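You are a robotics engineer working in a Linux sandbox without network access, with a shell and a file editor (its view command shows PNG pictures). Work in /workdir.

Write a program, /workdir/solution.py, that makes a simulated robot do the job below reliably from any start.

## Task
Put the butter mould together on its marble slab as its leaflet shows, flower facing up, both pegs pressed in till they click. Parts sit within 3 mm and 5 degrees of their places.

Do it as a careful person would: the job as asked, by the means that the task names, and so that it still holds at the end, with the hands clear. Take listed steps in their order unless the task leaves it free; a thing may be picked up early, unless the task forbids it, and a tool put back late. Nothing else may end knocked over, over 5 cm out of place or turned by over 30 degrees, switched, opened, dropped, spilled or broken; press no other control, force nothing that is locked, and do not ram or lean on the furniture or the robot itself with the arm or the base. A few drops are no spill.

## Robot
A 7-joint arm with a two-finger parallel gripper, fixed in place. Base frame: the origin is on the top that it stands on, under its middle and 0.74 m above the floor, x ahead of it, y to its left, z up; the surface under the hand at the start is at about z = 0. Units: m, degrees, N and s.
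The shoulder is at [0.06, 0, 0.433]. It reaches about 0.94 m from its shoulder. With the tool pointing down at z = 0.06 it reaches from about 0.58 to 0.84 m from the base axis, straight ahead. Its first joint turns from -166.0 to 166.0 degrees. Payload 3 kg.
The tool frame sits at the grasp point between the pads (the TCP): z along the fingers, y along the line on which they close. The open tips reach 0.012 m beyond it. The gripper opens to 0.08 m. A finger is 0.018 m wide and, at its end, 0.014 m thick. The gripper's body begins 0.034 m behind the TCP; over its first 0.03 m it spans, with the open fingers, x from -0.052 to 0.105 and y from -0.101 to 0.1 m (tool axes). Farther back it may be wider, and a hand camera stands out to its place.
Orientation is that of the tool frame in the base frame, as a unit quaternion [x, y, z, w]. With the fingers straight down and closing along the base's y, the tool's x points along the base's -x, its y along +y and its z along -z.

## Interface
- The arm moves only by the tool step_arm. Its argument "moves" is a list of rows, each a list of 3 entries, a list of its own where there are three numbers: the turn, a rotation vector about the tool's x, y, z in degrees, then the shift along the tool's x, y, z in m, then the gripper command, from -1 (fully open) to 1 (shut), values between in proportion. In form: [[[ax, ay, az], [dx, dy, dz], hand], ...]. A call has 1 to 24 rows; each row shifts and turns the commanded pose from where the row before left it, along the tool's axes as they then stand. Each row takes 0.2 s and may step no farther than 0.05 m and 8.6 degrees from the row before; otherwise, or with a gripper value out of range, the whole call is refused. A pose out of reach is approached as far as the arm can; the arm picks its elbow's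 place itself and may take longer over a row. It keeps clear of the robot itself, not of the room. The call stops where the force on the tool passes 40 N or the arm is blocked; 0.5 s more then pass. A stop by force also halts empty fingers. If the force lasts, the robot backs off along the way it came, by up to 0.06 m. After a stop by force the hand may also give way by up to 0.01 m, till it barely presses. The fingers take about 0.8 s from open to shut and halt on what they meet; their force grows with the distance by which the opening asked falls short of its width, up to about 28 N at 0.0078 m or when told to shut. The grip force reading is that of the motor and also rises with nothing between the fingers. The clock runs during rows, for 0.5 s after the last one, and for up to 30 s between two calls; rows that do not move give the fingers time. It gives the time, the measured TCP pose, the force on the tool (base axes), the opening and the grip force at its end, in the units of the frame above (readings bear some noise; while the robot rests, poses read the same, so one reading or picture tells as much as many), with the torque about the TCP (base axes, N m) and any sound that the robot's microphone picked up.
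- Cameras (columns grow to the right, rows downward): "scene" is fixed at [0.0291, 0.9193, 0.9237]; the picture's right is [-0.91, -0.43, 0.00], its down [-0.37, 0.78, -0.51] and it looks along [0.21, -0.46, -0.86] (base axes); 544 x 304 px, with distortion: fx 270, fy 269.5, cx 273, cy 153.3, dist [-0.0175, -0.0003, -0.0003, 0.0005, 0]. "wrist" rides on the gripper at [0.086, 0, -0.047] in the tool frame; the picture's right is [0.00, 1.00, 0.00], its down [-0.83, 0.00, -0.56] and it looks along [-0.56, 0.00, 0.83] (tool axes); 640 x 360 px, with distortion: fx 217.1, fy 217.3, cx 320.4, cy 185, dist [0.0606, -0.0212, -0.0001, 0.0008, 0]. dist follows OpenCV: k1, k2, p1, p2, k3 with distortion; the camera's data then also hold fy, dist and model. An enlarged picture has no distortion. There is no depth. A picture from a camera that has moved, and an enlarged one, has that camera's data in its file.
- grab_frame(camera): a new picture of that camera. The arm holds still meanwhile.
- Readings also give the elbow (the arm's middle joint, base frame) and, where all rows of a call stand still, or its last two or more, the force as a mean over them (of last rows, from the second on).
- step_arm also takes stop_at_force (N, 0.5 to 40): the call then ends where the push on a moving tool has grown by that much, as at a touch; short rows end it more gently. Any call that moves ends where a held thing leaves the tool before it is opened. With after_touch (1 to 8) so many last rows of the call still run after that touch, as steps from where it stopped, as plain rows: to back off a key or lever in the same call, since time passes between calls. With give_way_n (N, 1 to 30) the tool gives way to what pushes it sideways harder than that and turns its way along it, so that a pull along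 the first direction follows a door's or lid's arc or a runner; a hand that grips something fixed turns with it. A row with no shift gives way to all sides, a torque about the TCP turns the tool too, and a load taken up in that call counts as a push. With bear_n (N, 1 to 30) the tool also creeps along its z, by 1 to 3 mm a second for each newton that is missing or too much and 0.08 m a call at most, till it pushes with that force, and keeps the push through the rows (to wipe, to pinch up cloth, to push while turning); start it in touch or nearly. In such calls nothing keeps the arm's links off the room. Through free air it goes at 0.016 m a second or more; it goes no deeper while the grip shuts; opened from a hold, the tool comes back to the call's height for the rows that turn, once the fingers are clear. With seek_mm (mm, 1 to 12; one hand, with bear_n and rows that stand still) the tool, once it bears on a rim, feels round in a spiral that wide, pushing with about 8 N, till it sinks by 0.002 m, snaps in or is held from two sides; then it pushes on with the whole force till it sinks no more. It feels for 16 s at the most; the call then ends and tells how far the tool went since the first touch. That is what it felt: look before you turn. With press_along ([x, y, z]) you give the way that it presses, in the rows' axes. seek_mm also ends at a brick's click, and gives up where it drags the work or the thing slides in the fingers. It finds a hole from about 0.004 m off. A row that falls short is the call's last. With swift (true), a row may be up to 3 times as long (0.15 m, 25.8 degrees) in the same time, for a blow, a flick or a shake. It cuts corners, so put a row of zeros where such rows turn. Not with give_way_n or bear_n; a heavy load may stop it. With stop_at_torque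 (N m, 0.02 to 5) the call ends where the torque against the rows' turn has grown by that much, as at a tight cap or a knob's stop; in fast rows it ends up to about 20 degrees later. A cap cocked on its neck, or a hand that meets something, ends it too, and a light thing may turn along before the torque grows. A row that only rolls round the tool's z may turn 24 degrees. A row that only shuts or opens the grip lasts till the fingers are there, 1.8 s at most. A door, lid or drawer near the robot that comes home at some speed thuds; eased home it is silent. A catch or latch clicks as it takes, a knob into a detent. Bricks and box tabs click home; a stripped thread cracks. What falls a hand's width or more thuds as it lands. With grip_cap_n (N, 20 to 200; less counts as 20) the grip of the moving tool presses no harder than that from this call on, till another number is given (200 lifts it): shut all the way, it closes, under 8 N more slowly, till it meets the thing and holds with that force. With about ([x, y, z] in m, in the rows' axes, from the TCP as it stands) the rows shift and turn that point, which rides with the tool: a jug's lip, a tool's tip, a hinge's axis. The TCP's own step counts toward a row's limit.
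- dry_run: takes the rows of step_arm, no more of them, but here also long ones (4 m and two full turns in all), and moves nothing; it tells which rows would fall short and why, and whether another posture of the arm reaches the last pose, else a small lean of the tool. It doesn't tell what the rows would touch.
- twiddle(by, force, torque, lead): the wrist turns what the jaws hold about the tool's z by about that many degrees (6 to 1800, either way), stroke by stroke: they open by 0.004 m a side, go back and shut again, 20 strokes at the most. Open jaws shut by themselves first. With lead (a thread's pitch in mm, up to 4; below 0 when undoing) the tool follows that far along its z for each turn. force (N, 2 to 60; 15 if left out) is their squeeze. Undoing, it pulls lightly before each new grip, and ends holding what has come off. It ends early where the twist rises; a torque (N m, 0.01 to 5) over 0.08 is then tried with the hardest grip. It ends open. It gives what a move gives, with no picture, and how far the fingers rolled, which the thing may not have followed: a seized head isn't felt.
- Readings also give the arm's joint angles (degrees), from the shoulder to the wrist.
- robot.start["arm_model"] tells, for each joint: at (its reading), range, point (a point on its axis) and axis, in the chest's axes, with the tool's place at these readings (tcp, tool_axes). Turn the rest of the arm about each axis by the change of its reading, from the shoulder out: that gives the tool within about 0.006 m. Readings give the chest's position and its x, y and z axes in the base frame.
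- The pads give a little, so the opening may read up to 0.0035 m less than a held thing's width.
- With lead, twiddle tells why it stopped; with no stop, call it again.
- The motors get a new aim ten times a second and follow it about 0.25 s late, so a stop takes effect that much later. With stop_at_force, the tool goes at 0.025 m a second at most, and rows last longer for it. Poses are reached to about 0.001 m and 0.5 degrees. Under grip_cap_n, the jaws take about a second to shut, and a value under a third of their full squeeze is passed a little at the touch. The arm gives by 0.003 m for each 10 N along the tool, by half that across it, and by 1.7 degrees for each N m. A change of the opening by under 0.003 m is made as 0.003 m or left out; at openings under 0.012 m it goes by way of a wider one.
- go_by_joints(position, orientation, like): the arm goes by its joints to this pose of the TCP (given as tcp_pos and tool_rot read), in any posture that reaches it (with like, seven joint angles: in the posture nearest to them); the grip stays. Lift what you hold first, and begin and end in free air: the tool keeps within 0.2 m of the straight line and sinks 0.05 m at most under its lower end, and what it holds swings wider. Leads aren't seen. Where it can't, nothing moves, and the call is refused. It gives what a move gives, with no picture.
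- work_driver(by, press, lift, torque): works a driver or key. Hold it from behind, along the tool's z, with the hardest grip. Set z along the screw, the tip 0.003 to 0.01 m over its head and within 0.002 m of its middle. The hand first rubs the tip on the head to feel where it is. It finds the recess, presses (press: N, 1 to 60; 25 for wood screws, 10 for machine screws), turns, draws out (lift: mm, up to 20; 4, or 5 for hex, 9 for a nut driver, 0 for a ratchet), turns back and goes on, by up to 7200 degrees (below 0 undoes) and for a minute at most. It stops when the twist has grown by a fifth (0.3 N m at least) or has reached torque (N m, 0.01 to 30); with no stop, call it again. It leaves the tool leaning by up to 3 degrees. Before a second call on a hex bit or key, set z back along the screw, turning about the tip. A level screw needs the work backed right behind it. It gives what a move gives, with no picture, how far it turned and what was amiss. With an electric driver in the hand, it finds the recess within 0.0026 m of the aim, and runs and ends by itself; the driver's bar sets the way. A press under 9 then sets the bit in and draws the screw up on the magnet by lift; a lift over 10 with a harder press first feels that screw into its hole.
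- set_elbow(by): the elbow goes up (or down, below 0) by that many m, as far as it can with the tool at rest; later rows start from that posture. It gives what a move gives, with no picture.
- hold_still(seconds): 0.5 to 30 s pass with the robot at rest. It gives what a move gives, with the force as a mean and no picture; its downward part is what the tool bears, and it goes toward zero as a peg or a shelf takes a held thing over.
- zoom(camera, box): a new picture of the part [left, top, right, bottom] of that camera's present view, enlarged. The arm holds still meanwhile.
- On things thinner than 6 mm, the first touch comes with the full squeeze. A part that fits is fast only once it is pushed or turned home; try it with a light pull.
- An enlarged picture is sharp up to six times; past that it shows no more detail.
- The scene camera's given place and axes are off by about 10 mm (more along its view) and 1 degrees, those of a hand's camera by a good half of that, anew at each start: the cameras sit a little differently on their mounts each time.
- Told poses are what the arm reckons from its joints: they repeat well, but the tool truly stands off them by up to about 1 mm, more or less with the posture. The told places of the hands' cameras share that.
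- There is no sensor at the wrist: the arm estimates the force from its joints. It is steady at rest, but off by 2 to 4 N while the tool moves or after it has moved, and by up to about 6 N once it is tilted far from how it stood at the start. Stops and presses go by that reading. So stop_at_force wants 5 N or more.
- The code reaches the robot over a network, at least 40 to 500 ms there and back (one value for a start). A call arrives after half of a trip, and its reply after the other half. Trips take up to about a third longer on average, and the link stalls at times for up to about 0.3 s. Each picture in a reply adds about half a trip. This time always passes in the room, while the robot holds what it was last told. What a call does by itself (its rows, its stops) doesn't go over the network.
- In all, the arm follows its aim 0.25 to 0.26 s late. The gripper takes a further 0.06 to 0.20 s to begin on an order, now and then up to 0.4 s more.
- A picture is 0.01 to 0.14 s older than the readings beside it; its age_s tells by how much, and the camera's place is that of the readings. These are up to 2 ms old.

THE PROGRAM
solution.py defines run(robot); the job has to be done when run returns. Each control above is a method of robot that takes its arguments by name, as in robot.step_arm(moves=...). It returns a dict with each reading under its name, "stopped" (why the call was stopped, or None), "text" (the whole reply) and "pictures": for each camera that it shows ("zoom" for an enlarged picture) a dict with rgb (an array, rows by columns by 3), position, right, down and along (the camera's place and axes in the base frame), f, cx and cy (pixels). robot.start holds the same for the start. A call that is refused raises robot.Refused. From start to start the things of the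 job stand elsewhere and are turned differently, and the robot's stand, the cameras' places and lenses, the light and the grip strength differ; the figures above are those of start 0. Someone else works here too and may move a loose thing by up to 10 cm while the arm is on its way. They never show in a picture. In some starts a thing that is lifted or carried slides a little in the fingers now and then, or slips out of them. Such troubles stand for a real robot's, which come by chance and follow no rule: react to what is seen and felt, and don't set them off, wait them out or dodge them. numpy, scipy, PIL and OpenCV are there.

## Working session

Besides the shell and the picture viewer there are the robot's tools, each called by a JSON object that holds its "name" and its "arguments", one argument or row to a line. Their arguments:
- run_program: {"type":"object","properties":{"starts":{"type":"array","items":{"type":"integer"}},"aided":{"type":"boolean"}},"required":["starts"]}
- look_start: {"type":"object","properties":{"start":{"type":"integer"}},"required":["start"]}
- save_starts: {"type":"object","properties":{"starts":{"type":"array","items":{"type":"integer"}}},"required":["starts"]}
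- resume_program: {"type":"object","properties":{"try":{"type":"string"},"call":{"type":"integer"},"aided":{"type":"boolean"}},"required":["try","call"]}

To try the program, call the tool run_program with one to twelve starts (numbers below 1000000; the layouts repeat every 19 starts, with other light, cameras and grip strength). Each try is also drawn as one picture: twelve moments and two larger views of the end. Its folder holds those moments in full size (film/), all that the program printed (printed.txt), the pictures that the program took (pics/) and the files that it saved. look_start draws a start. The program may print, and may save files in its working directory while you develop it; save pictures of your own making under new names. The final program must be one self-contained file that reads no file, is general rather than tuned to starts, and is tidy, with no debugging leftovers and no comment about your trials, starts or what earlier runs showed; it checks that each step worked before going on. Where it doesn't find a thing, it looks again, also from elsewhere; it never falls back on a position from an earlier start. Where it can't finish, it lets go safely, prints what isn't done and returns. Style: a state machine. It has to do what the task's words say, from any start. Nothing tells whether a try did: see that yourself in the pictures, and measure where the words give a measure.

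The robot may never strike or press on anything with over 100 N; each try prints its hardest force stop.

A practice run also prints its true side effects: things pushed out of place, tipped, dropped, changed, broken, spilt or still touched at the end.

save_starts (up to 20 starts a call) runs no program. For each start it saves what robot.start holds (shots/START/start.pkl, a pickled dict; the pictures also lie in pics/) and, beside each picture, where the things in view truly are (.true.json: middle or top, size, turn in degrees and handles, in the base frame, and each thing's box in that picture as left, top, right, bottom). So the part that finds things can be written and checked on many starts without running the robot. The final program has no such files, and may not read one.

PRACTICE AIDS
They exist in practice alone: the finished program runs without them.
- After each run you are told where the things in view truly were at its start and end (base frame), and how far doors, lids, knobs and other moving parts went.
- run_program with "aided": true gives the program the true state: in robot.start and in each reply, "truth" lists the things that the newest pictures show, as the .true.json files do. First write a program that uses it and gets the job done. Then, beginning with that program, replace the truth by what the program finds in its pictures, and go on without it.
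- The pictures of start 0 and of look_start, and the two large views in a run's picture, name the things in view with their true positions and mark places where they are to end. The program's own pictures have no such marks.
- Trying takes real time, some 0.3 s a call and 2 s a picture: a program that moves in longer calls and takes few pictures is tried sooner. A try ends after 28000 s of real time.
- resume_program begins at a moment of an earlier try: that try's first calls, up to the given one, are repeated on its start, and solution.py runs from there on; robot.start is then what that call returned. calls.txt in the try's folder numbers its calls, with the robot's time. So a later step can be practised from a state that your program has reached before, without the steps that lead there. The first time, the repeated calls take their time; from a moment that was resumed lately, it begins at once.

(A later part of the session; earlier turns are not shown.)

```bash
cd /workdir; cat src/g_plan.py src/f_scene.py
```

```text
# --------------------------------------------------------------------------------------- grasps

STAND_OFF = 65.
TAKING_SPARE, LEAST_SPARE = 22., 9.


def hand_boxes(opening):
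    return PALM + fingers(min(opening, FULL_OPENING))


@dataclass
class Holds:
    """Ways of holding a part: the tool's poses in the part's frame, the widths there and how insecure each is."""
    poses: np.ndarray
    widths: np.ndarray
    costs: np.ndarray

    def with_another(self, pose, width):
        return Holds(np.append(self.poses, [pose], 0), np.append(self.widths, width), np.append(self.costs, 0))


@cache
def holds_of(shape):
    def depths(poses, points):
        return shape.depth(points @ poses[:, :3, :3].transpose(0, 2, 1) + poses[:, None, :3, 3])

    kept = []
    for pinch in shape.pinches:
        along = X if abs(pinch.axis[2]) > .5 else Z
        frame = np.eye(4)
        frame[:3, :3] = np.column_stack([np.cross(pinch.axis, along), pinch.axis, along])
        poses = np.array([shift(*place) @ frame @ spin(angle * Y) @ spin(roll * Z)
                          for place in pinch.places for angle in range(0, 360, 10) for roll in (0, 180)])
        poses = poses[PALM.clearance(poses, shape.boxes) > 4]
        inner = min(pinch.width + LEAST_SPARE, FULL_OPENING) / 2
        poses = poses[depths(poses, grid((-9, 0, 9), both_ways(inner), range(12, -60, -8))).min(1) > .5]
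        pads = [grid(np.linspace(-8, 8, 7), [side], np.linspace(-7, 11, 10)) for side in both_ways(pinch.width / 2 - 1.5)]
        contact = np.min([ramp(depths(poses, pad), 1, -1).mean(1) for pad in pads], 0)
        contact /= contact.max()
        kept += [(pose, pinch.width, 2.5 * (1 - share) ** 2) for pose, share in zip(poses, contact) if share > .17]
    return Holds(*map(np.array, zip(*kept)))


def hand_costs(part, holds, obstacles, spare):
    """How awkward each way of holding a part is where it stands; infinite where the hand has no room."""
    tools = part.pose @ holds.poses
    tilt, slope = np.degrees(np.arccos(np.clip(-tools[:, 2, 2], -1, 1))), np.degrees(np.arcsin(np.clip(tools[:, 2, 1], -1, 1)))
    lever = np.linalg.norm((tools[:, :3, 3] - part.centre)[:, :2], axis=1)
    costs = holds.costs / 2 + (tilt / 45) ** 2 + (slope / 20) ** 2 + (lever / 60) ** 2 * (.2 + part.shape.volume / 1e5)
    costs[(tilt > 92) | (np.abs(slope) > 50)] = np.inf
    for width in np.unique(holds.widths):
        narrow, wide = (fingers(min(width + extra, FULL_OPENING)) for extra in (LEAST_SPARE, spare))
        for boxes, least, ample, fine in ((narrow, .9, .9, np.inf), (PALM, 2.5, 14, np.inf), (wide, .9, 3, 1.5)):
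            for back in (0, STAND_OFF / 2):
                index = np.flatnonzero((holds.widths == width) & np.isfinite(costs))
                gap = boxes.clearance(tools[index] @ shift(z=-back), obstacles, ample)
                costs[index] += np.where(gap < least, fine, .4 * ramp(gap, ample + 1e-6, least) * (ample > least))
    return costs


def ways_off(tool, rise):
    """The two ways by which the hand comes to a part or leaves it: straight up, and back along the fingers."""
    return [rise * Z, -STAND_OFF * tool[:3, 2]]


def arm_cost(tool, ways, obstacles):
    """How awkward it is for the arm to take a pose of the tool, follow some straight ways from it and rise from there."""
    joints, cost = posture(tool, ways)
    if np.isinf(cost):
        return cost
    forearm, wrist, _ = link_frames(joints)[-3:]
    gap = min(FOREARM_BOXES.clearance(forearm, obstacles).min(), WRIST_BOXES.clearance(wrist, obstacles).min())
    above = np.array([shift(*way + rise * Z) @ tool for way in ways for rise in (0, 40, 80)])
    return np.inf if gap < 5 or PALM.clearance(above, obstacles).min() < 2 else cost + ramp(gap, 25, 5)


@dataclass
class Goal:
    """Where a part is let go: its pose, and the place in the mould that it then drops into, by so much."""
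    pose: np.ndarray
    place: Thing = None
    drop: float = 0.

    @property
    def gates(self):
        return [gate - self.drop for gate in self.place.shape.gates]

    @property
    def hover(self):
        """How far above it the part is well clear."""
        return self.gates[0] + 5 if self.place else 15.


@dataclass
class Transfer:
    part: Thing
    hold: np.ndarray
    width: float
    goal: Goal
    cost: float


def stop_costs(stop, part, holds, obstacles):
    """How awkward each hold is for a part at a stop. At the mould the camera should also see the part's foot."""
    costs = hand_costs(Thing(part.shape, stop.pose), holds, obstacles, LEAST_SPARE if stop.place else TAKING_SPARE)
    if stop.place:
        lenses = (shift(z=stop.hover) @ stop.pose @ holds.poses @ CAMERA_IN_TOOL)[np.isfinite(costs), :3, 3]
        costs[np.isfinite(costs)] += hidden(lenses, stop.pose[:3, 3] + (10 - stop.drop) * Z, [obstacles.planes()])
        if part.shape is PEG:
            lenses = (holds.poses @ CAMERA_IN_TOOL)[:, :3, 3]
            costs += 4 * ramp(np.linalg.norm(lenses[:, :2], axis=1) / np.maximum(lenses[:, 2], 1), .25, .15)
        costs += stop.drop / 6 + apart(part.pose, stop.pose)[1] / 180
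    return costs


def plan_transfer(starts, goals, rests, obstacles, shunned, held=None):
    """The first leg of the easiest way to bring a part from one of some starts to a goal, if need be by way of rests.

    Until a promising way needs it, the cost of the arm's posture is guessed from similar poses. None if there is no way.
    """
    shape, middling, regrip = starts[0].shape, .7, 3.
    holds = holds_of(shape).with_another(held.hold, held.width) if held else holds_of(shape)
    stops = [*(Goal(part.pose) for part in starts), *goals, *rests]
    first_goal, first_rest = len(starts), len(starts) + len(goals)
    costs, guesses = np.array([stop_costs(stop, starts[0], holds, obstacles) for stop in stops]) + middling, {}
    kinds, checked = np.zeros(costs.shape, int), np.zeros(costs.shape, bool)
    for stop, row, kind in zip(stops, np.isfinite(costs), kinds):
        kind[row] = ((stop.pose @ holds.poses[row])[:, :3] / (.2, .2, .2, 70)).round().reshape(-1, 12) @ 7 ** np.arange(12)
    if held:
        costs[0, :-1], costs[0, -1], checked[0, -1] = np.inf, 0, True
    for _ in range(1000):
        values = np.repeat([np.inf, 0, np.inf], [len(starts), len(goals), len(rests)])
        for _ in range(4 if rests else 1):
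            onward = (costs + values[:, None]).min(0)
            values[first_rest:] = regrip + (costs[first_rest:] + onward).min(1)
        totals = (costs[:first_goal] + onward).min(1)
        steps, here = [], totals.argmin()
        if np.isinf(totals[here]):
            break
        while values[here]:
            hold = (costs[here] + onward).argmin()
            steps += [(here, hold), (here := (costs[:, hold] + values).argmin(), hold)]
        unchecked = [step for step in steps if not checked[step]]
        if not unchecked:
            (start, hold), (there, _) = steps[:2]
            total = sum(costs[step] for step in steps)
            return Transfer(starts[start], holds.poses[hold], holds.widths[hold], stops[there], total)
        for step in unchecked:
            tool, guess = stops[step[0]].pose @ holds.poses[step[1]], guesses.get(kinds[step], middling)
            cost = arm_cost(tool, ways_off(tool, max(50, stops[step[0]].hover + 15)), obstacles)
            costs[step] += cost - guess + 2.5 * sum(max(apart(tool, other)) < 17 for other in shunned)
            checked[step] = True
            if np.isfinite(guess):
                guesses[kinds[step]] = cost + .01 if guess > 6 else min(cost + .01, guess + 6)
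                costs[(kinds == kinds[step]) & ~checked & np.isfinite(costs)] += guesses[kinds[step]] - guess
    return None


def seat_goals(scene, places):
    return [Goal(shift(z=drop) @ scene.slab.pose @ place.pose @ symmetry, place, drop)
            for place in places for symmetry in place.shape.symmetries for drop in place.shape.drops]


def rest_goals(scene, part):
    """Where a part may be put aside steadily on a free spot."""
    return [Goal(shift(*spot) @ spin((azimuth(spot) + yaw) * Z) @ stance)
            for spot in scene.free_spots(part) for stance in part.shape.stances for yaw in range(0, 360, 45)]


def fingertips_on(point, obstacles, way=0 * Z):
    """The easiest pose of the tool in which the shut fingertips bear on a point from above and can go a way; or None."""
    best, least = None, np.inf
    for lean in (0, 10, 20, 30, 45):
        tools = np.array([hand_pose(point, yaw, pitch) @ shift(9 * np.sign(pitch), 0, -12)
                          for yaw in range(0, 360, 15) for pitch in both_ways(lean)])
        for place in (0 * Z, way / 2, way, 20 * Z, 40 * Z, 70 * Z, 110 * Z):
            there = shift(*place) @ tools
            tools = tools[(PALM.clearance(there, obstacles) > 6) & (fingers(0).clearance(there, obstacles) > -2)]
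        for tool in tools if lean / 8 < least else ():
            cost = arm_cost(tool, [40 * Z, way], obstacles) + lean / 8
            if cost < least:
                best, least = tool, cost
    return best


def tops_of(part):
    """A few points on top of a part where it is more or less level, those near its middle first."""
    _, width, length = (part.pose[:3, :3] * part.shape.size).T[part.shape.size.argsort()]
    offsets = [a * length + b * width for b in (0, .3, -.3, .45, -.45) for a in (0, .2, -.2, .35, -.35)]
    rays = [part.centre + offset + grid([0], [0], np.arange(25, -10, -.5)) for offset in offsets]
    depths = [part.shape.depth(carry(inverse(part.pose), ray)) for ray in rays]
    hits = [(ray, depth, np.argmax(depth < .5)) for ray, depth in zip(rays, depths) if depth[0] > 3 and depth.min() < 0]
    return [ray[i] for ray, depth, i in hits if depth[i - 4] - depth[i] > 1.4][:8]


def drag_ends(part, obstacles):
    """The part at the places to which it may be dragged without meeting other things."""
    lengthwise = heading(part.pose[:3, part.shape.size.argmax()])
    ways = [length * towards(lengthwise + angle) for length in (45, 85) for angle in range(0, 360, 18)]
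    paths = [np.array([shift(*share * way + 4 * Z) @ part.pose for share in np.linspace(0, 1, 11)]) for way in ways]
    gaps = [part.shape.boxes.clearance(path, obstacles) for path in paths]
    return [Thing(part.shape, shift(*way) @ part.pose) for way, gap in zip(ways, gaps) if gap[1:].min() > min(1, gap[0] - 1.5)]


def drag_to(part, end, obstacles):
    """How the fingertips drag a part to an end. None if there is no way."""
    for top in tops_of(part):
        tool = fingertips_on(top, obstacles, (end.pose - part.pose)[:3, 3])
        if tool is not None:
            return Transfer(part, inverse(part.pose) @ tool, 0, Goal(end.pose), 0)
    return None


def plan_drag(part, goals, rests, obstacles, shunned):
    """How to drag a part to where it can be taken. None if there is no way."""
    ends = drag_ends(part, obstacles) if tops_of(part) else []
    for _ in range(4):
        then = ends and plan_transfer(ends, goals, rests, obstacles, shunned)
        if not then:
            break
        if transfer := drag_to(part, then.part, obstacles):
            return transfer
        ends = [end for end in ends if apart(end.pose, then.part.pose)[0] > 42]
    return None


def plan_nudge(part, obstacles, random):
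    """How to drag a part anywhere, by preference to where the arm reaches well, so that it comes to lie differently."""
    def awkwardness(end):
        return abs(np.linalg.norm((end.centre - SHOULDER)[:2]) - EASY_REACH) + random.uniform(0, 60)

    ends = sorted(drag_ends(part, obstacles), key=awkwardness)[:6]
    return next(filter(None, (drag_to(part, end, obstacles) for end in ends)), None)


# ---------------------------------------------------------------------------------------- scene

EASY_REACH = 480.
FENCE = Boxes.around([block((40, 400), 1500, (0, 1200))])
STANDS = {PEG: HOLDER, LONG_BOARD: RAILS, SHORT_BOARD: RAILS}


def overview(views, colour, cell, height):
    """The hull of a colour over all that the arm can reach."""
    return Hull(views, colour, (-300, -950, 4), (1000, 950, height), cell)


def without_specks(mask):
    return cv2.morphologyEx(mask.astype(np.uint8), cv2.MORPH_OPEN, np.ones((5, 5)))


class Scene:
    """What is known about the table and the things on it. The places of the mould are in the slab's frame."""

    def __init__(self):
        self.places = [Thing(shape, seat) for shape, seats in STEPS for seat in seats]
        self.slab, self.filled, self.unpressed, self.loose, self.fixtures, self.fences = None, [], [], [], [], []
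        self.unknown = Boxes.around([block(1200, 1200, (0, 280))])
        self.ground = self.table = self.bare = None

    @property
    def empty(self):
        return [place for place in self.places if place not in self.filled]

    @property
    def missing(self):
        """The shapes of the parts that have not been found."""
        shapes = [place.shape for place in self.empty]
        for part in self.loose:
            with suppress(ValueError):
                shapes.remove(part.shape)
        return shapes

    def in_place(self, place):
        return Thing(place.shape, self.slab.pose @ place.pose)

    @property
    def next_places(self):
        """The empty places of the present step of the leaflet."""
        return [place for place in self.empty if place.shape is self.empty[0].shape]

    def on_slab(self, part):
        return Boxes.around([block(100, 42, (24, 200))]).clearance(self.slab.pose[None], part.boxes)[0] < 0

    @property
    def litter(self):
        return list(filter(self.on_slab, self.loose))

    def covers(self, part):
        """The loose parts that are in the way as a part is lifted."""
        way = np.array([shift(z=rise) @ part.pose for rise in (10, 20, 35)])
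        return [other for other in self.loose if other is not part and part.shape.boxes.clearance(way, other.boxes).min() < -3]

    def neighbours(self, part):
        """The loose parts that may hinder the hand at a part, the nearest first; pegs are the last to be moved."""
        far = {other: np.linalg.norm(other.centre - part.centre) for other in self.loose if other is not part}
        return sorted((other for other in far if far[other] < 200), key=lambda other: far[other] + 100 * other.shape.round)

    def uncovered(self, parts):
        """Those parts that lie free, or else those that have to go first to free them."""
        for _ in STEPS:
            free = [part for part in parts if not self.covers(part)]
            if free or not parts:
                return free
            parts = self.covers(parts[0])
        return parts

    def rests_on(self, upper, lower):
        """Whether the part of one place keeps that of another from being taken out."""
        later = self.places.index(upper) > self.places.index(lower) and upper.shape is not lower.shape
        return later and (lower.shape not in (YOKE, PEG) or apart(upper.pose, lower.pose)[0] < 60)

    def locked(self, place):
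        """Whether a peg that has clicked holds the part of a place fast."""
        return any(other.shape is PEG and other not in self.unpressed and (other is place or self.rests_on(other, place))
                   for other in self.filled)

    def vacate(self, place):
        """Takes a place as empty, and all that rests on its part as loose."""
        upper = [other for other in self.filled if self.rests_on(other, place)]
        self.loose += map(self.in_place, upper)
        self.filled, self.unpressed = ([other for other in places if other not in (place, *upper)]
                                       for places in (self.filled, self.unpressed))

    def mould(self, without=None):
        return [self.slab, *(self.in_place(place) for place in self.filled if place is not without)] if self.slab else []

    def around(self, *without):
        """The things that are not part of the mould."""
        return [thing for thing in self.fixtures + self.loose if thing not in without]

    def things(self, *without):
        return self.mould() + self.around(*without)

    def obstacles(self, *without):
        return sum((thing.boxes for thing in self.things(*without)), FIXED + self.unknown)

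    def count(self, shape):
        return sum(thing.shape is shape for thing in self.fixtures)

    def find_slab(self, views):
        """Finds the slab with what is on it in wide pictures, each taken alone, as the camera's mount may not be known yet."""
        guesses = overview(views, 'white', 8, 60).guesses(SLAB, 5)
        fits = []
        for pose in (guess @ half for guess in guesses for half in SLAB.symmetries[:1 + bool(self.filled)]):
            mould = [Thing(SLAB, pose), *(Thing(place.shape, pose @ place.pose) for place in self.filled)]
            fits += [(pose, locate(mould, [view], [], shift(*mould[0].centre), np.array([12, 12, 7, .6, .6, 5])))
                     for view in views if view.shows(view.project(mould[0].centre), 30)]
        fits = [(pose, fit) for pose, fit in fits if fit.support > .55]
        if not fits:
            raise SlabLost('the slab was not found')
        pose, fit = max(fits, key=lambda pair: pair[1].evidence)
        self.slab = Thing(SLAB, fit.motion @ pose)

    def find_fixtures(self, views):
        for shape, number, cell, height in ((LEAFLET, 1, 16, 320), (TRAY, 2, 6, 9)):
            if self.count(shape) < number:
                hull = overview(views, shape.colour, cell, height)
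                for thing in self.fixtures:
                    hull.remove(thing)
                wanted = [shape] * (number - self.count(shape))
                self.fixtures += recognise(wanted, hull, views, self.things(), partial(hull.guesses, count=4 + 2 * number), .5)

    def map_table(self, views):
        """Finds the table's top, the bare part of it, and what stands on it besides the known things.

        What is beyond its far edges is not known, so they get fences.
        """
        green, blue = (overview(views, colour, 10, 5) for colour in ('green', 'blue'))
        self.ground, self.bare = green.points[:, :, 0], green.filled[..., 0] > .7
        _, patches, sizes, _ = cv2.connectedComponentsWithStats(without_specks(self.bare))
        areas = sizes[:, cv2.CC_STAT_AREA] * (np.arange(len(sizes)) > 0)
        points = np.concatenate([self.ground[areas[patches] > areas.max() / 10],
                                 *(carry(thing.pose, thing.shape.corners) for thing in self.things())])
        middle, size, yaw = cv2.minAreaRect(points[:, :2].astype(np.float32))
        self.table = shift(*middle) @ spin(yaw * Z), np.array(size) / 2
        edges = [self.table[0] @ spin(90 * side * Z) @ shift(size[side % 2] / 2) for side in range(4)]
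        self.fences = [FENCE.moved(edge) for edge in edges if inverse(edge)[0, 3] < -350]
        odd = self.on_table(self.ground, 0) & ((green.share + blue.share < .3) & (green.seeing > 1))[..., 0]
        odd = without_specks(odd)[::3, ::3] > 0
        height = 120 if self.count(LEAFLET) else 280
        cells = np.array([shift(x, y, height / 2) for x, y, _ in self.ground[::3, ::3][odd]]).reshape(-1, 4, 4)
        self.unknown = Boxes(cells, np.tile((20, 20, height / 2), (len(cells), 1)))
        self.explain()

    def room_at(self, points, *without):
        """How far places on the table are from the known things and the robot's stand."""
        known = sum((thing.boxes for thing in self.things(*without)), STAND)
        posts = np.array([shift(*point[:2]) for point in points]).reshape(-1, 4, 4)
        return Boxes.around([block(1, 1, (1, 120))]).clearance(posts, known, 160)

    def explain(self):
        """Drops those unknown obstacles that have turned out to be known things."""
        still = self.room_at(self.unknown.poses[:, :3, 3]) > 45
        self.unknown = Boxes(self.unknown.poses[still], self.unknown.halves[still])

    def on_table(self, points, inset):
        pose, half = self.table
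        return (np.abs(carry(inverse(pose), points)[..., :2]) < half - inset).all(-1)

    def stray_wood(self, hull, margin):
        """Leaves in a hull only what is over the open table and is none of the known things."""
        beside_stand = np.abs(hull.points - STAND.poses[0, :3, 3]) > STAND.halves[0] + margin
        hull.filled *= self.on_table(hull.points, 2 * margin) & beside_stand[..., :2].any(-1)
        for thing in self.things():
            if thing.shape.colour != 'blue':
                hull.remove(thing, margin if thing.shape is not LEAFLET else 15)
        return hull

    def wood_spots(self, views):
        """The places where the pictures show wood that is not accounted for: first those in the open and near the slab."""
        wood, spots = self.stray_wood(overview(views, 'wood', 10, 35), 12).filled.max(2), []
        open_table = KDTree(self.unknown.poses[:, :2, 3]).query(self.ground[..., :2])[0] > 45
        for region in (open_table, ~open_table):
            amount = cv2.GaussianBlur(wood * region, (0, 0), 6)
            peaks = self.ground[(amount == cv2.dilate(amount, np.ones((21, 21)))) & (amount > .006)]
            spots += sorted(peaks, key=lambda spot: np.linalg.norm(spot - self.slab.centre))
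        return spots

    def note_stand(self, part):
        """Until the first part is placed, a board or peg that is upright on a tray shows where its stand is."""
        stand = STANDS.get(part.shape)
        in_stand = stand and slant(part.pose[:3, 2]) < 5 and abs(part.pose[2, 3] - 8) < 3 and not self.filled
        if in_stand and all(apart(other.pose, part.pose)[0] > 20 for other in self.fixtures if other.shape is stand):
            self.fixtures.append(Thing(stand, part.pose.copy()))

    def stray_pixels(self, view, expected):
        """For each pixel, 1 for wood that is none of the known things or an expected part, -1 for no wood, 0 if in doubt.

        The marble takes on the colour of the wood beside it, so it counts for little, as do the unknown things.
        """
        wood, trust = view.colour('wood')
        known = sum((thing.boxes for thing in self.things() if thing.shape.pinches or thing.shape is LEAFLET), STAND)
        stray = view.clear_of(known) * self.on_table(view.ground, 0) * (.25 + .75 * view.clear_of(self.slab.boxes + self.unknown))
        stray = np.max([stray, *(1 - view.clear_of(part.boxes) for part in expected)], 0)
        return trust * (wood * stray + (wood - 1) * view.clear_of(STAND))

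    def find_parts(self, views, spot, thorough):
        """Finds anew the parts round a spot. Where there are too many of a kind, those that fit best are kept."""
        former = [part for part in self.loose if np.linalg.norm((part.centre - spot)[:2]) < 170]
        self.loose = [part for part in self.loose if part not in former]
        hull = self.stray_wood(Hull(views, 'wood', (*spot[:2] - 240, 2), (*spot[:2] + 240, 150), 4), 3)
        wanted, on_mould = [place.shape for place in self.empty], [part for part in former if self.on_slab(part)]

        def standing(shape):
            return [part.pose for part in former if part.shape is shape] + hull.guesses(shape, 4 + 2 * wanted.count(shape))

        def anyhow(shape):
            lumps = [cells for cells in hull.lumps(spot) if (strayness(cells, views, votes) > .2).sum() > 25]
            fallen = [Thing(shape, pose) for cells in lumps[:3] for pose in tumbled(shape, cells, views, votes, 12)]
            fallen = [part for part in on_mould + fallen if part.shape is shape and stray_share(part, views, votes) > .2]
            doubt = np.array([4, 4, 4, 7, 7, 7.])
            return standing(shape) + [examine(part, views, self.things(), doubt)[0].pose for part in fallen]

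        for guesses, least in ((standing, .72), (anyhow, .6)) if thorough else ((standing, .6),):
            votes = [self.stray_pixels(view, on_mould) for view in views]
            found = recognise(wanted if guesses is standing else self.missing, hull, views, self.things(), guesses, least, votes)
            for part in found:
                others = self.things() + [other for other in found if other is not part]
                part.pose = part.shape.squared(settled(part, views, others).pose)
                if part.shape is SHORT_BOARD:
                    part.pose = right_way_round(part, views, others).pose
                part.pose[2, 3] -= min(0, carry(part.pose, part.shape.corners)[:, 2].min())
                self.note_stand(part)
            parts = sorted(self.loose + found, key=lambda part: -part.support)
            self.loose = [part for shape in dict.fromkeys(wanted)
                          for part in [part for part in parts if part.shape is shape][:wanted.count(shape)]]
        self.explain()

    def free_spots(self, part):
        """A few bare places, well within reach, where a part may be put down."""
        points = self.ground[::2, ::2][self.bare[::2, ::2]] * (1, 1, 0)
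        room = cv2.distanceTransform(self.bare.astype(np.uint8), cv2.DIST_L2, 5)[::2, ::2][self.bare[::2, ::2]] * 10
        room = np.minimum(room + 20, self.room_at(points, part))
        merit = (room - .5 * np.abs(np.linalg.norm((points - SHOULDER)[:, :2], axis=1) - EASY_REACH)
                 - .1 * np.linalg.norm(points - part.centre, axis=1))
        merit[room < 45 + part.shape.size.max() / 4] = -np.inf
        spots = []
        while len(spots) < 3 and merit.max(initial=-np.inf) > -np.inf:
            spots.append(points[merit.argmax()])
            merit[np.linalg.norm(points - spots[-1], axis=1) < 130] = -np.inf
        return spots
```

```bash
cd /workdir; cat src/a_base.py src/e_route.py src/c_arm.py
```

```text
"""Puts the butter mould together on its marble slab, in the order of its leaflet.

Lengths are in mm, angles in degrees, forces in N. A pose is a 4 x 4 matrix. A part's own frame has
its origin in the middle of its foot, x along its length and z up.
"""
import itertools
import math
import time
from contextlib import suppress
from copy import copy
from dataclasses import dataclass
from functools import cache, cached_property, partial

import cv2
import numpy as np
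from scipy.optimize import least_squares
from scipy.sparse.csgraph import dijkstra
from scipy.spatial import ConvexHull, KDTree
from scipy.spatial.transform import Rotation

X, Y, Z = np.eye(3)


class Trouble(Exception):
    """A step did not work out; the text says how."""


class NoWay(Trouble):
    """The arm cannot get to a pose."""


class Stuck(Trouble):
    """Something is wrong at the mould."""


class SlabLost(Trouble):
    """The pictures do not show the slab where it should be."""


class Upset(Trouble):
    """Things near the hand may have moved."""


class Slipped(Upset):
    """The part has left the fingers."""


# ---------------------------------------------------------------------------------------- poses

def shift(x=0., y=0., z=0.):
    pose = np.eye(4)
    pose[:3, 3] = x, y, z
    return pose


def spin(vector):
    """The turn by a rotation vector in degrees."""
    pose = np.eye(4)
    pose[:3, :3] = cv2.Rodrigues(np.radians(np.asarray(vector, float)))[0]
    return pose


def inverse(pose):
    back = np.eye(4)
    back[:3, :3] = pose[:3, :3].T
    back[:3, 3] = -pose[:3, 3] @ pose[:3, :3]
    return back


def carry(pose, points):
    """Points moved by a pose, or by each of a stack of poses."""
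    moved = np.asarray(points, float) @ np.swapaxes(pose[..., :3, :3], -1, -2)
    return moved + (pose[:3, 3] if pose.ndim == 2 else pose[:, None, :3, 3])


def placed(pose, position):
    """The same orientation at another position."""
    pose = pose.copy()
    pose[:3, 3] = position
    return pose


def turn_of(pose):
    return Rotation.from_matrix(pose[:3, :3]).as_rotvec(degrees=True)


def apart(a, b):
    """The distance and the angle between two poses."""
    step = inverse(a) @ b
    return np.linalg.norm(step[:3, 3]), np.linalg.norm(turn_of(step))


def between(a, b, share):
    return placed(a @ spin(share * turn_of(inverse(a) @ b)), a[:3, 3] + share * (b[:3, 3] - a[:3, 3]))


def unit(vectors):
    vectors = np.asarray(vectors, float)
    return vectors / (np.linalg.norm(vectors, axis=-1, keepdims=True) + 1e-12)


def grid(*spans):
    return np.array(list(itertools.product(*spans)), float)


def wrapped(angle):
    return (angle + 180) % 360 - 180


def heading(vector):
    return math.degrees(math.atan2(vector[1], vector[0]))


def towards(angle):
    return np.array([math.cos(math.radians(angle)), math.sin(math.radians(angle)), 0.])


def slant(direction):
    """The angle between a direction and straight up."""
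    return math.degrees(math.acos(np.clip(direction[2], -1, 1)))


def level(pose):
    """The pose flat on the table that has the same place and heading."""
    return shift(*pose[:2, 3]) @ spin(heading(pose[:3, 0]) * Z)


def swing(start, end):
    """The rotation vector of the shortest turn from one direction to another."""
    axis = np.cross(start, end)
    return unit(axis) * math.degrees(math.atan2(np.linalg.norm(axis), start @ end))


def hand_pose(position, yaw, pitch=0.):
    """Fingers down, camera on the side opposite to the yaw; a positive pitch raises the camera."""
    return shift(*position) @ spin(yaw * Z) @ spin((180 + pitch) * Y)


# ----------------------------------------------------------------------------------- kinematics

SHOULDER = np.array([60., 0., 433.])
UPPER_ARM = np.array([82.5, 0., 316.])
FOREARM = np.array([-82.5, 0., 384.])
WRIST_TO_TCP = np.array([-88., 0., 207.])
JOINTS = (SHOULDER, 2), (0 * Z, 1), (0 * Z, 2), (UPPER_ARM, 1), (FOREARM, 2), (0 * Z, 1), (WRIST_TO_TCP, 2)
JOINT_LOW = np.array([-164., -99., -164., 30., -164., -33., -209.])
JOINT_HIGH = np.array([164., 99., 164., 174., 164., 179., 119.])

# Points of the robot that it keeps away from its own column and shoulder.
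FOREARM_KNOBS = np.array([(0., 0., 0.), (0., 80., 0.), (0., 60., -110.), (0., 0., -230.)])
HAND_KNOBS = np.array([(0., 77., -65.), (0., -73., -65.), (83., 0., -55.), (0., 0., -65.)])
NECK_KNOBS = grid([0], [0], (-100, -140, -180, -215))
GLIDE_STEP = 15.


def azimuth(position):
    return heading(np.asarray(position)[:2] - SHOULDER[:2])


def turns(axis, angles):
    """A stack of rotation matrices about the y (1) or z (2) axis."""
    c, s = np.cos(np.radians(angles)), np.sin(np.radians(angles))
    i, j = (axis + 1) % 3, (axis + 2) % 3
    stack = np.zeros(np.shape(angles) + (3, 3))
    stack[..., axis, axis] = 1
    stack[..., i, i], stack[..., i, j], stack[..., j, i], stack[..., j, j] = c, -s, s, c
    return stack


def link_frames(joints):
    """The poses of the seven links for rows of joint angles; the last three are forearm, wrist and tool."""
    frames = [np.eye(4)]
    for (offset, axis), angles in zip(JOINTS, joints.T):
        step = np.tile(shift(*offset), (len(joints), 1, 1))
        step[:, :3, :3] = turns(axis, angles)
        frames.append(frames[-1] @ step)
    return frames[1:]


def awkwardness(joints):
    """For rows of joint angles, how near the arm is to its limits and to itself: under 1 is easy."""
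    _, shoulder, _, elbow, forearm, _, tool = (shift(*-SHOULDER) @ frames for frames in link_frames(joints))
    room = np.minimum(joints - JOINT_LOW, JOINT_HIGH - joints) / [20, 20, 20, 10, 20, 15, 20]
    elbow_out = np.abs((elbow[:, :3, 3] * unit(np.cross(forearm[:, :3, 3], Z))).sum(1))
    hand, neck = carry(tool, HAND_KNOBS), carry(tool, NECK_KNOBS)
    axle = shoulder[:, None, :3, 1]
    neck -= axle * np.clip((neck * axle).sum(2, keepdims=True), -70, 70)
    column = np.interp(hand[..., 2], (-210, -150), (132, 116))
    gaps = np.column_stack([np.linalg.norm(carry(forearm, FOREARM_KNOBS)[..., :2], axis=2).min(1) - 120,
                            (np.linalg.norm(hand[..., :2], axis=2) - column).min(1) * 3,
                            np.linalg.norm(neck, axis=2).min(1) - 135])
    cost = (2 * np.clip(1 - room, 0, None) ** 2).sum(1) + (1.5 * np.clip(1 - gaps / 30, 0, None) ** 2).sum(1)
    cost += (elbow_out / 130) ** 2 + (joints[:, 2] / 55) ** 2 + (joints[:, 4] / 125) ** 2
    return np.where((room.min(1) > .15) & (gaps.min(1) > 0) & (elbow_out < 220) & (elbow[:, 2, 3] > 0), cost, np.inf)


def postures(pose):
    """Sets of joint angles that reach a tool pose and how awkward they are, the easiest first."""
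    q7, flipped = grid(np.arange(JOINT_LOW[6] + 3, JOINT_HIGH[6] - 2, 2.), (0, 1)).T
    wrist = pose[:3, :3] @ turns(2, -q7)
    span = pose[:3, 3] - wrist @ WRIST_TO_TCP - SHOULDER
    a, b = np.linalg.norm(UPPER_ARM), np.linalg.norm(FOREARM)
    bend = ((span ** 2).sum(1) - a * a - b * b) / (2 * a * b)
    q4 = np.degrees(np.arccos(np.clip(bend, -1, 1)) + math.acos(UPPER_ARM @ FOREARM / (a * b)))
    from_forearm = turns(1, -q4) @ UPPER_ARM + FOREARM
    from_wrist = np.einsum('nji,nj->ni', wrist, span)
    sine = -from_wrist[:, 1] / from_forearm[:, 0]
    q5 = np.degrees(np.arcsin(np.clip(sine, -1, 1)))
    q5 = np.where(flipped, wrapped(180 - q5), q5)
    q6 = wrapped(np.degrees(np.arctan2(from_forearm[:, 0] * np.cos(np.radians(q5)), from_forearm[:, 2])
                            - np.arctan2(from_wrist[:, 0], from_wrist[:, 2])))
    upper = wrist @ turns(1, -q6) @ turns(2, -q5) @ turns(1, -q4)
    side = np.sign(upper[:, 0, 2] * span[:, 0] + upper[:, 1, 2] * span[:, 1])
    q1 = np.degrees(np.arctan2(side * upper[:, 1, 2], side * upper[:, 0, 2]))
    q2 = side * np.degrees(np.arccos(np.clip(upper[:, 2, 2], -1, 1)))
    q3 = np.degrees(np.arctan2(side * upper[:, 2, 1], -side * upper[:, 2, 0]))
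    joints = np.stack([q1, q2, q3, q4, q5, q6, q7], 1)[(np.abs(bend) < 1) & (np.abs(sine) < 1)]
    costs = awkwardness(joints)
    order = costs.argsort()[:np.isfinite(costs).sum()]
    return joints[order], costs[order]


def glide(joints, way):
    """From rows of joint angles, the postures that follow as the tool is shifted straight by a vector.

    The robot turns its joints as little as it can. With each posture comes its awkwardness, which here
    includes joints that have to race, as that makes the tool stray from its line.
    """
    count = max(1, round(np.linalg.norm(way) / GLIDE_STEP))
    step = np.append(way, [0, 0, 0]) / 1e3 / count

    def rates(joints):
        frames = link_frames(joints)
        axes = np.stack([frame[:, :3, axis] for frame, (_, axis) in zip(frames, JOINTS)], 1)
        levers = np.stack([(frames[-1] - frame)[:, :3, 3] for frame in frames], 1) / 1e3
        return np.degrees(np.linalg.pinv(np.concatenate([np.cross(axes, levers), axes], 2).transpose(0, 2, 1)) @ step)

    path = [joints]
    for _ in range(count):
        path.append(path[-1] + rates(path[-1] + rates(path[-1]) / 2))
    pace = np.linalg.norm(np.diff(path, axis=0), axis=2) / max(np.linalg.norm(way) / count, 1)
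    costs = awkwardness(np.concatenate(path[1:])).reshape(pace.shape) + np.where(pace < 2.5, (pace / .75) ** 2, np.inf)
    return np.array(path[1:]), costs


def posture(pose, ways=()):
    """The easiest joint angles for a tool pose, those at the ends of some straight ways from it, and their cost."""
    joints, costs = postures(pose)
    if not len(joints):
        return None, np.inf
    choice = np.unique(np.geomspace(1, len(joints), 14).astype(int)) - 1
    glides = [glide(joints[choice], way) for way in ways]
    costs = np.max([costs[choice], *(on_the_way.max(0) for _, on_the_way in glides)], 0)
    return np.array([joints[choice], *(path[-1] for path, _ in glides)])[:, costs.argmin()], costs.min()


# --------------------------------------------------------------------------------------- routes

MARGIN = 20.
EASY_LOW, EASY_HIGH = np.array([(-150, -40, -40, 45, -140, 0, -195), (150, 80, 40, 167, 140, 140, 105)])


def arm_clearance(joints, hand, obstacles):
    links = zip((FOREARM_BOXES, WRIST_BOXES, hand), link_frames(joints)[-3:])
    return np.min([boxes.clearance(frames, obstacles) for boxes, frames in links], 0)


def lifted(pose, joints, hand, obstacles, room):
    """The lowest pose straight above this one at which the hand has so much room, with its posture."""
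    path, costs = glide(joints[None], 11 * GLIDE_STEP * Z)
    easy = np.isfinite(costs[:, 0]) | np.isinf(awkwardness(joints[None]))
    path = [joints, *path[:easy.cumprod().sum(), 0]]
    rises = GLIDE_STEP * np.arange(len(path))
    poses = np.array([shift(z=rise) @ pose for rise in rises])
    best = (hand.clearance(poses, obstacles, room + 1) - rises / 20).argmax()
    return poses[best], path[best]


def hops(corners, strides):
    """The postures on the way through some, such that no joint turns by more than its stride at a time."""
    return np.concatenate([np.linspace(a, b, 1 + math.ceil((np.abs(b - a) / strides).max()))[1:]
                           for a, b in itertools.pairwise(corners)])


def postures_above(joints, low, high, random):
    """Postures near a given one, within limits, that raise the hand by various heights without swinging it much."""
    tool, chosen = link_frames(joints[None])[-1][0], [joints]
    for rise in range(25, 250, 25):
        tries = np.clip(chosen[-1] + random.normal(0, 4, (500, 7)), low, high)
        tools = link_frames(tries)[-1]
        misses = (np.linalg.norm(tools[:, :3, 3] - tool[:3, 3] - rise * Z, axis=1) + .2 * np.abs(tries - joints).sum(1)
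                  + 50 * np.linalg.norm(tools[:, :3, :3] - tool[:3, :3], axis=(1, 2)))
        chosen.append(tries[misses.argmin()])
    return np.array(chosen)


def route(first, last, hand, obstacles, random):
    """The postures of a short, low and clear way from one posture of the arm to another.

    It is the shortest path through postures strewn round the direct way. A leg is checked only when it is
    needed, and the postures at the ends of a blocked leg become less attractive.
    """
    ends = np.array([first, last])
    tips, at_ends = link_frames(ends)[-1][:, :3, 3], arm_clearance(ends, hand, obstacles)
    least = np.minimum(at_ends - 1.5, at_ends * .45)

    def clear(joints):
        away = np.linalg.norm(link_frames(joints)[-1][:, None, :3, 3] - tips, axis=2)
        return arm_clearance(joints, hand, obstacles) >= np.minimum(MARGIN, (least + .1 * away).min(1))

    @cache
    def passable(a, b):
        return clear(hops(nodes[[a, b]], 2.5)).all()

    low, high = np.minimum(EASY_LOW, ends.min(0)), np.maximum(EASY_HIGH, ends.max(0))
    above = [postures_above(end, low, high, random) for end in ends]
    shares = random.uniform(0, 1, (160, 1))
    strewn = (1 - shares) * random.choice(above[0], 160) + shares * random.choice(above[1], 160)
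    strewn += random.uniform(0, 1.5, (160, 1)) * random.normal((0, -8, 0, 0, 0, 0, 0), (10, 12, 5, 14, 10, 14, 14), (160, 7))
    strewn = np.concatenate([above[0][1:], above[1][1:], np.clip(strewn, low, high)])
    nodes = np.concatenate([ends, strewn[clear(strewn)]])
    heights = link_frames(nodes)[-1][:, 2, 3]
    costs = np.linalg.norm((nodes[:, None] - nodes) * (1, 1.5, 1, 1.5, .7, .7, .5), axis=2)
    costs += 12 + (heights[:, None] + heights) / 25
    for _ in range(400):
        before, way = dijkstra(costs, indices=1, return_predecessors=True)[1], [0]
        while before[way[-1]] >= 0:
            way.append(before[way[-1]])
        if way[-1] != 1:
            break
        blocked = [(a, b) for a, b in itertools.pairwise(way) if not passable(min(a, b), max(a, b))]
        if not blocked:
            return hops(nodes[way], (60, 45, 60, 45, 70, 70, 150))
        for a, b in blocked:
            costs[a, b] = costs[b, a] = np.inf
            costs[[a, b]] += 12 * (np.array([[a], [b]]) > 1)
    raise NoWay('there is no clear way for the arm')


def viewpoints(target, distances, joints, hand, obstacles, random):
    """Poses from which the hand's camera sees a place from different sides, one for each distance.

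    Close to the robot there are few, so there the camera may also aim beyond the place.
    """
    outward, reach = towards(azimuth(target)), np.linalg.norm((target - SHOULDER)[:2])
    aims = [target + beyond * outward for beyond in (0, 80, 160) if not beyond or reach + beyond < 410]
    chosen, sights = [], []
    for distance in distances:
        poses = []
        for aim, yaw, pitch in itertools.product(aims, np.arange(0, 360, 30) + random.uniform(0, 30), (0, 15, 30)):
            camera = hand_pose((0, 0, 0), yaw, pitch) @ CAMERA_IN_TOOL
            if (target - aim) @ camera[:3, 1] < 10:
                poses.append(hand_pose(aim - distance * camera[:3, 2] - camera[:3, 3], yaw, pitch))
        choices = []
        for pose, room in zip(poses, hand.clearance(np.array(poses), obstacles, 40)):
            there, cost = posture(pose) if room >= 40 else (None, np.inf)
            if cost < 2.5 and arm_clearance(there, hand, obstacles)[0] > MARGIN:
                sight = np.append(unit(target - (pose @ CAMERA_IN_TOOL)[:3, 3]), .35 * pose[:3, 1])
                novelty = min((np.linalg.norm(sight - other) for other in sights), default=0)
                merit = min(novelty, .8) - .2 * cost - np.abs(there - joints).max() / 500 + random.uniform(0, .1)
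                choices.append((merit, there, pose, sight))
        if choices:
            _, joints, pose, sight = max(choices, key=lambda choice: choice[0])
            chosen.append(pose)
            sights.append(sight)
    return chosen


# ------------------------------------------------------------------------------------------ arm

CAMERA_IN_TOOL = shift(86, 0, -47.7) @ spin(-34.2 * Y) @ spin(90 * Z)
FULL_OPENING = 80.
# Of the gap between the aim and the pose reached, a share outlasts a move, and so does all beyond the arm's play.
LASTING_SHARE, PLAY = .35, .45
PALM = Boxes.around([block(19, 101, (-62, -35)), block(25, 102, (-108, -62)), block(38, 98, (-150, -108)),
                     block(46, 46, (-165, -108)), block((-53, -26), 18, (-82, -42)),
                     block((72, 106), 16, (-74, -38)), block((26, 80), 8, (-102, -58))])
WRIST_BOXES = Boxes.around([block((-132, 48), 54, (-80, 50))])
FOREARM_BOXES = Boxes.around([block(52, (40, 128), (-130, 52)), block(55, (-55, 95), (-260, -100))])
STAND = (Boxes.around([block((-200, 150), (-120, 220), (70, 100)), block((-95, 60), 85, (100, 240)),
                       block((-185, -115), (135, 205), (100, 1200))])
         + pillar(122, (0, 70)) + pillar(72, (100, 200)).moved(shift(60)) + pillar(57, (200, 490)).moved(shift(60)))
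FIXED = STAND + Boxes.around([block(1500, 1500, (-50, 0))])


def fingers(opening):
    inner = opening / 2
    return Boxes.around(mirrored(block(9, (inner, inner + 14), (-8, 12)),
                                 block(10.5, (inner + 2, inner + 26), (-34, -8)), axis=Y))


def camera_pose(picture):
    pose = shift(*np.multiply(picture['position'], 1e3))
    pose[:3, :3] = Rotation.from_matrix(np.transpose([picture[axis] for axis in ('right', 'down', 'along')])).as_matrix()
    return pose


class Arm:
    """Moves the tool and keeps track of the pose that it was last told to take. Poses are those of the pictures."""

    def __init__(self, robot):
        self.robot, self.command, self.loaded, self.clicked = robot, -1., False, False
        tool = camera_pose(robot.start['pictures']['wrist']) @ inverse(CAMERA_IN_TOOL)
        self.offset = tool[:3, 3] - np.multiply(robot.start['tcp_pos'], 1e3)
        self.read(robot.start)
        self.aim = self.pose

    def read(self, reading):
        self.pose = shift(*np.multiply(reading['tcp_pos'], 1e3) + self.offset)
        self.pose[:3, :3] = Rotation.from_quat(reading['tool_rot']).as_matrix()
        self.joints = np.array(reading['joint angles'], float)
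        self.opening = reading['gripper_width'] * 1e3
        self.clicked |= 'snap' in str(reading.get('heard'))
        self.stopped = reading['stopped'] or ''
        short = any('out of reach' in key for key in reading)
        if self.stopped or short:
            self.aim = self.pose
        if self.loaded and ('left the tool' in self.stopped or self.opening < 5):
            self.loaded = False
            raise Slipped('the part slipped out of the fingers')
        if short and not self.stopped:
            raise NoWay('the arm falls short of a pose')

    def rows(self, poses, pace, turn):
        rows, here = [], self.aim
        for goal in poses:
            start, (far, angle) = here, apart(here, goal)
            count = max(1, math.ceil(far / pace), math.ceil(angle / turn))
            for i in range(count):
                there = between(start, goal, (i + 1) / count)
                step = inverse(here) @ there
                rows.append([turn_of(step).tolist(), (step[:3, 3] / 1e3).tolist(), self.command])
                here = there
        return rows

    def follow(self, poses, pace=45., **options):
        """Goes through these poses in straight lines; tells whether it got to the last."""
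        rows = self.rows(poses, pace, 8.4)
        for first in range(0, len(rows), 24):
            self.read(self.robot.step_arm(moves=rows[first:first + 24], **options))
            if self.stopped:
                return False
        self.aim = poses[-1]
        return True

    def move(self, pose, pace=20.):
        """Goes straight to a pose through free air, unless it is there already."""
        far, angle = apart(self.aim, pose)
        if (far > 2.5 or angle > 1) and not self.follow([pose], pace):
            raise Upset('the arm was stopped on its way')

    def feel_to(self, pose, force, pace=3.):
        """Goes slowly to a pose unless it meets this force; tells how far short it ends."""
        lasting = max(LASTING_SHARE, 1 - PLAY / (apart(self.aim, self.pose)[0] + 1e-6))
        start, goal = self.aim, between(pose, pose @ inverse(self.pose) @ self.aim, lasting)
        if not self.follow([goal], pace, stop_at_force=force) and "row's line" in self.stopped:
            way = (goal - start)[:3, 3]
            self.aim = between(start, goal, np.clip((self.pose - start)[:3, 3] @ way / (way @ way + 1e-6), 0, 1))
        return np.linalg.norm(pose[:3, 3] - self.pose[:3, 3])

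    def reaches(self, pose):
        """Whether the robot itself finds the straight way to a pose within its reach."""
        return 'fall short' not in self.robot.dry_run(moves=self.rows([pose], 4000, 360))['text']

    def take_posture(self, joints):
        """Turns the joints to these angles; where the robot refuses that, the tool is led the same way."""
        way = link_frames(np.linspace(self.joints, joints, 7))[-1][1:]
        try:
            self.read(self.robot.go_by_joints(
                position=((way[-1, :3, 3] - self.offset) / 1e3).tolist(),
                orientation=Rotation.from_matrix(way[-1, :3, :3]).as_quat().tolist(), like=joints.tolist()))
            self.aim = between(way[-1], self.pose, bool(self.stopped))
        except self.robot.Refused:
            self.follow(way)
        if self.stopped:
            raise Upset('the arm was stopped on its way')

    def set_jaws(self, opening):
        self.command = float(np.clip(1 - 2 * opening / FULL_OPENING, -1, 1))
        self.read(self.robot.step_arm(moves=[[[0, 0, 0], [0, 0, 0], self.command]]))
```

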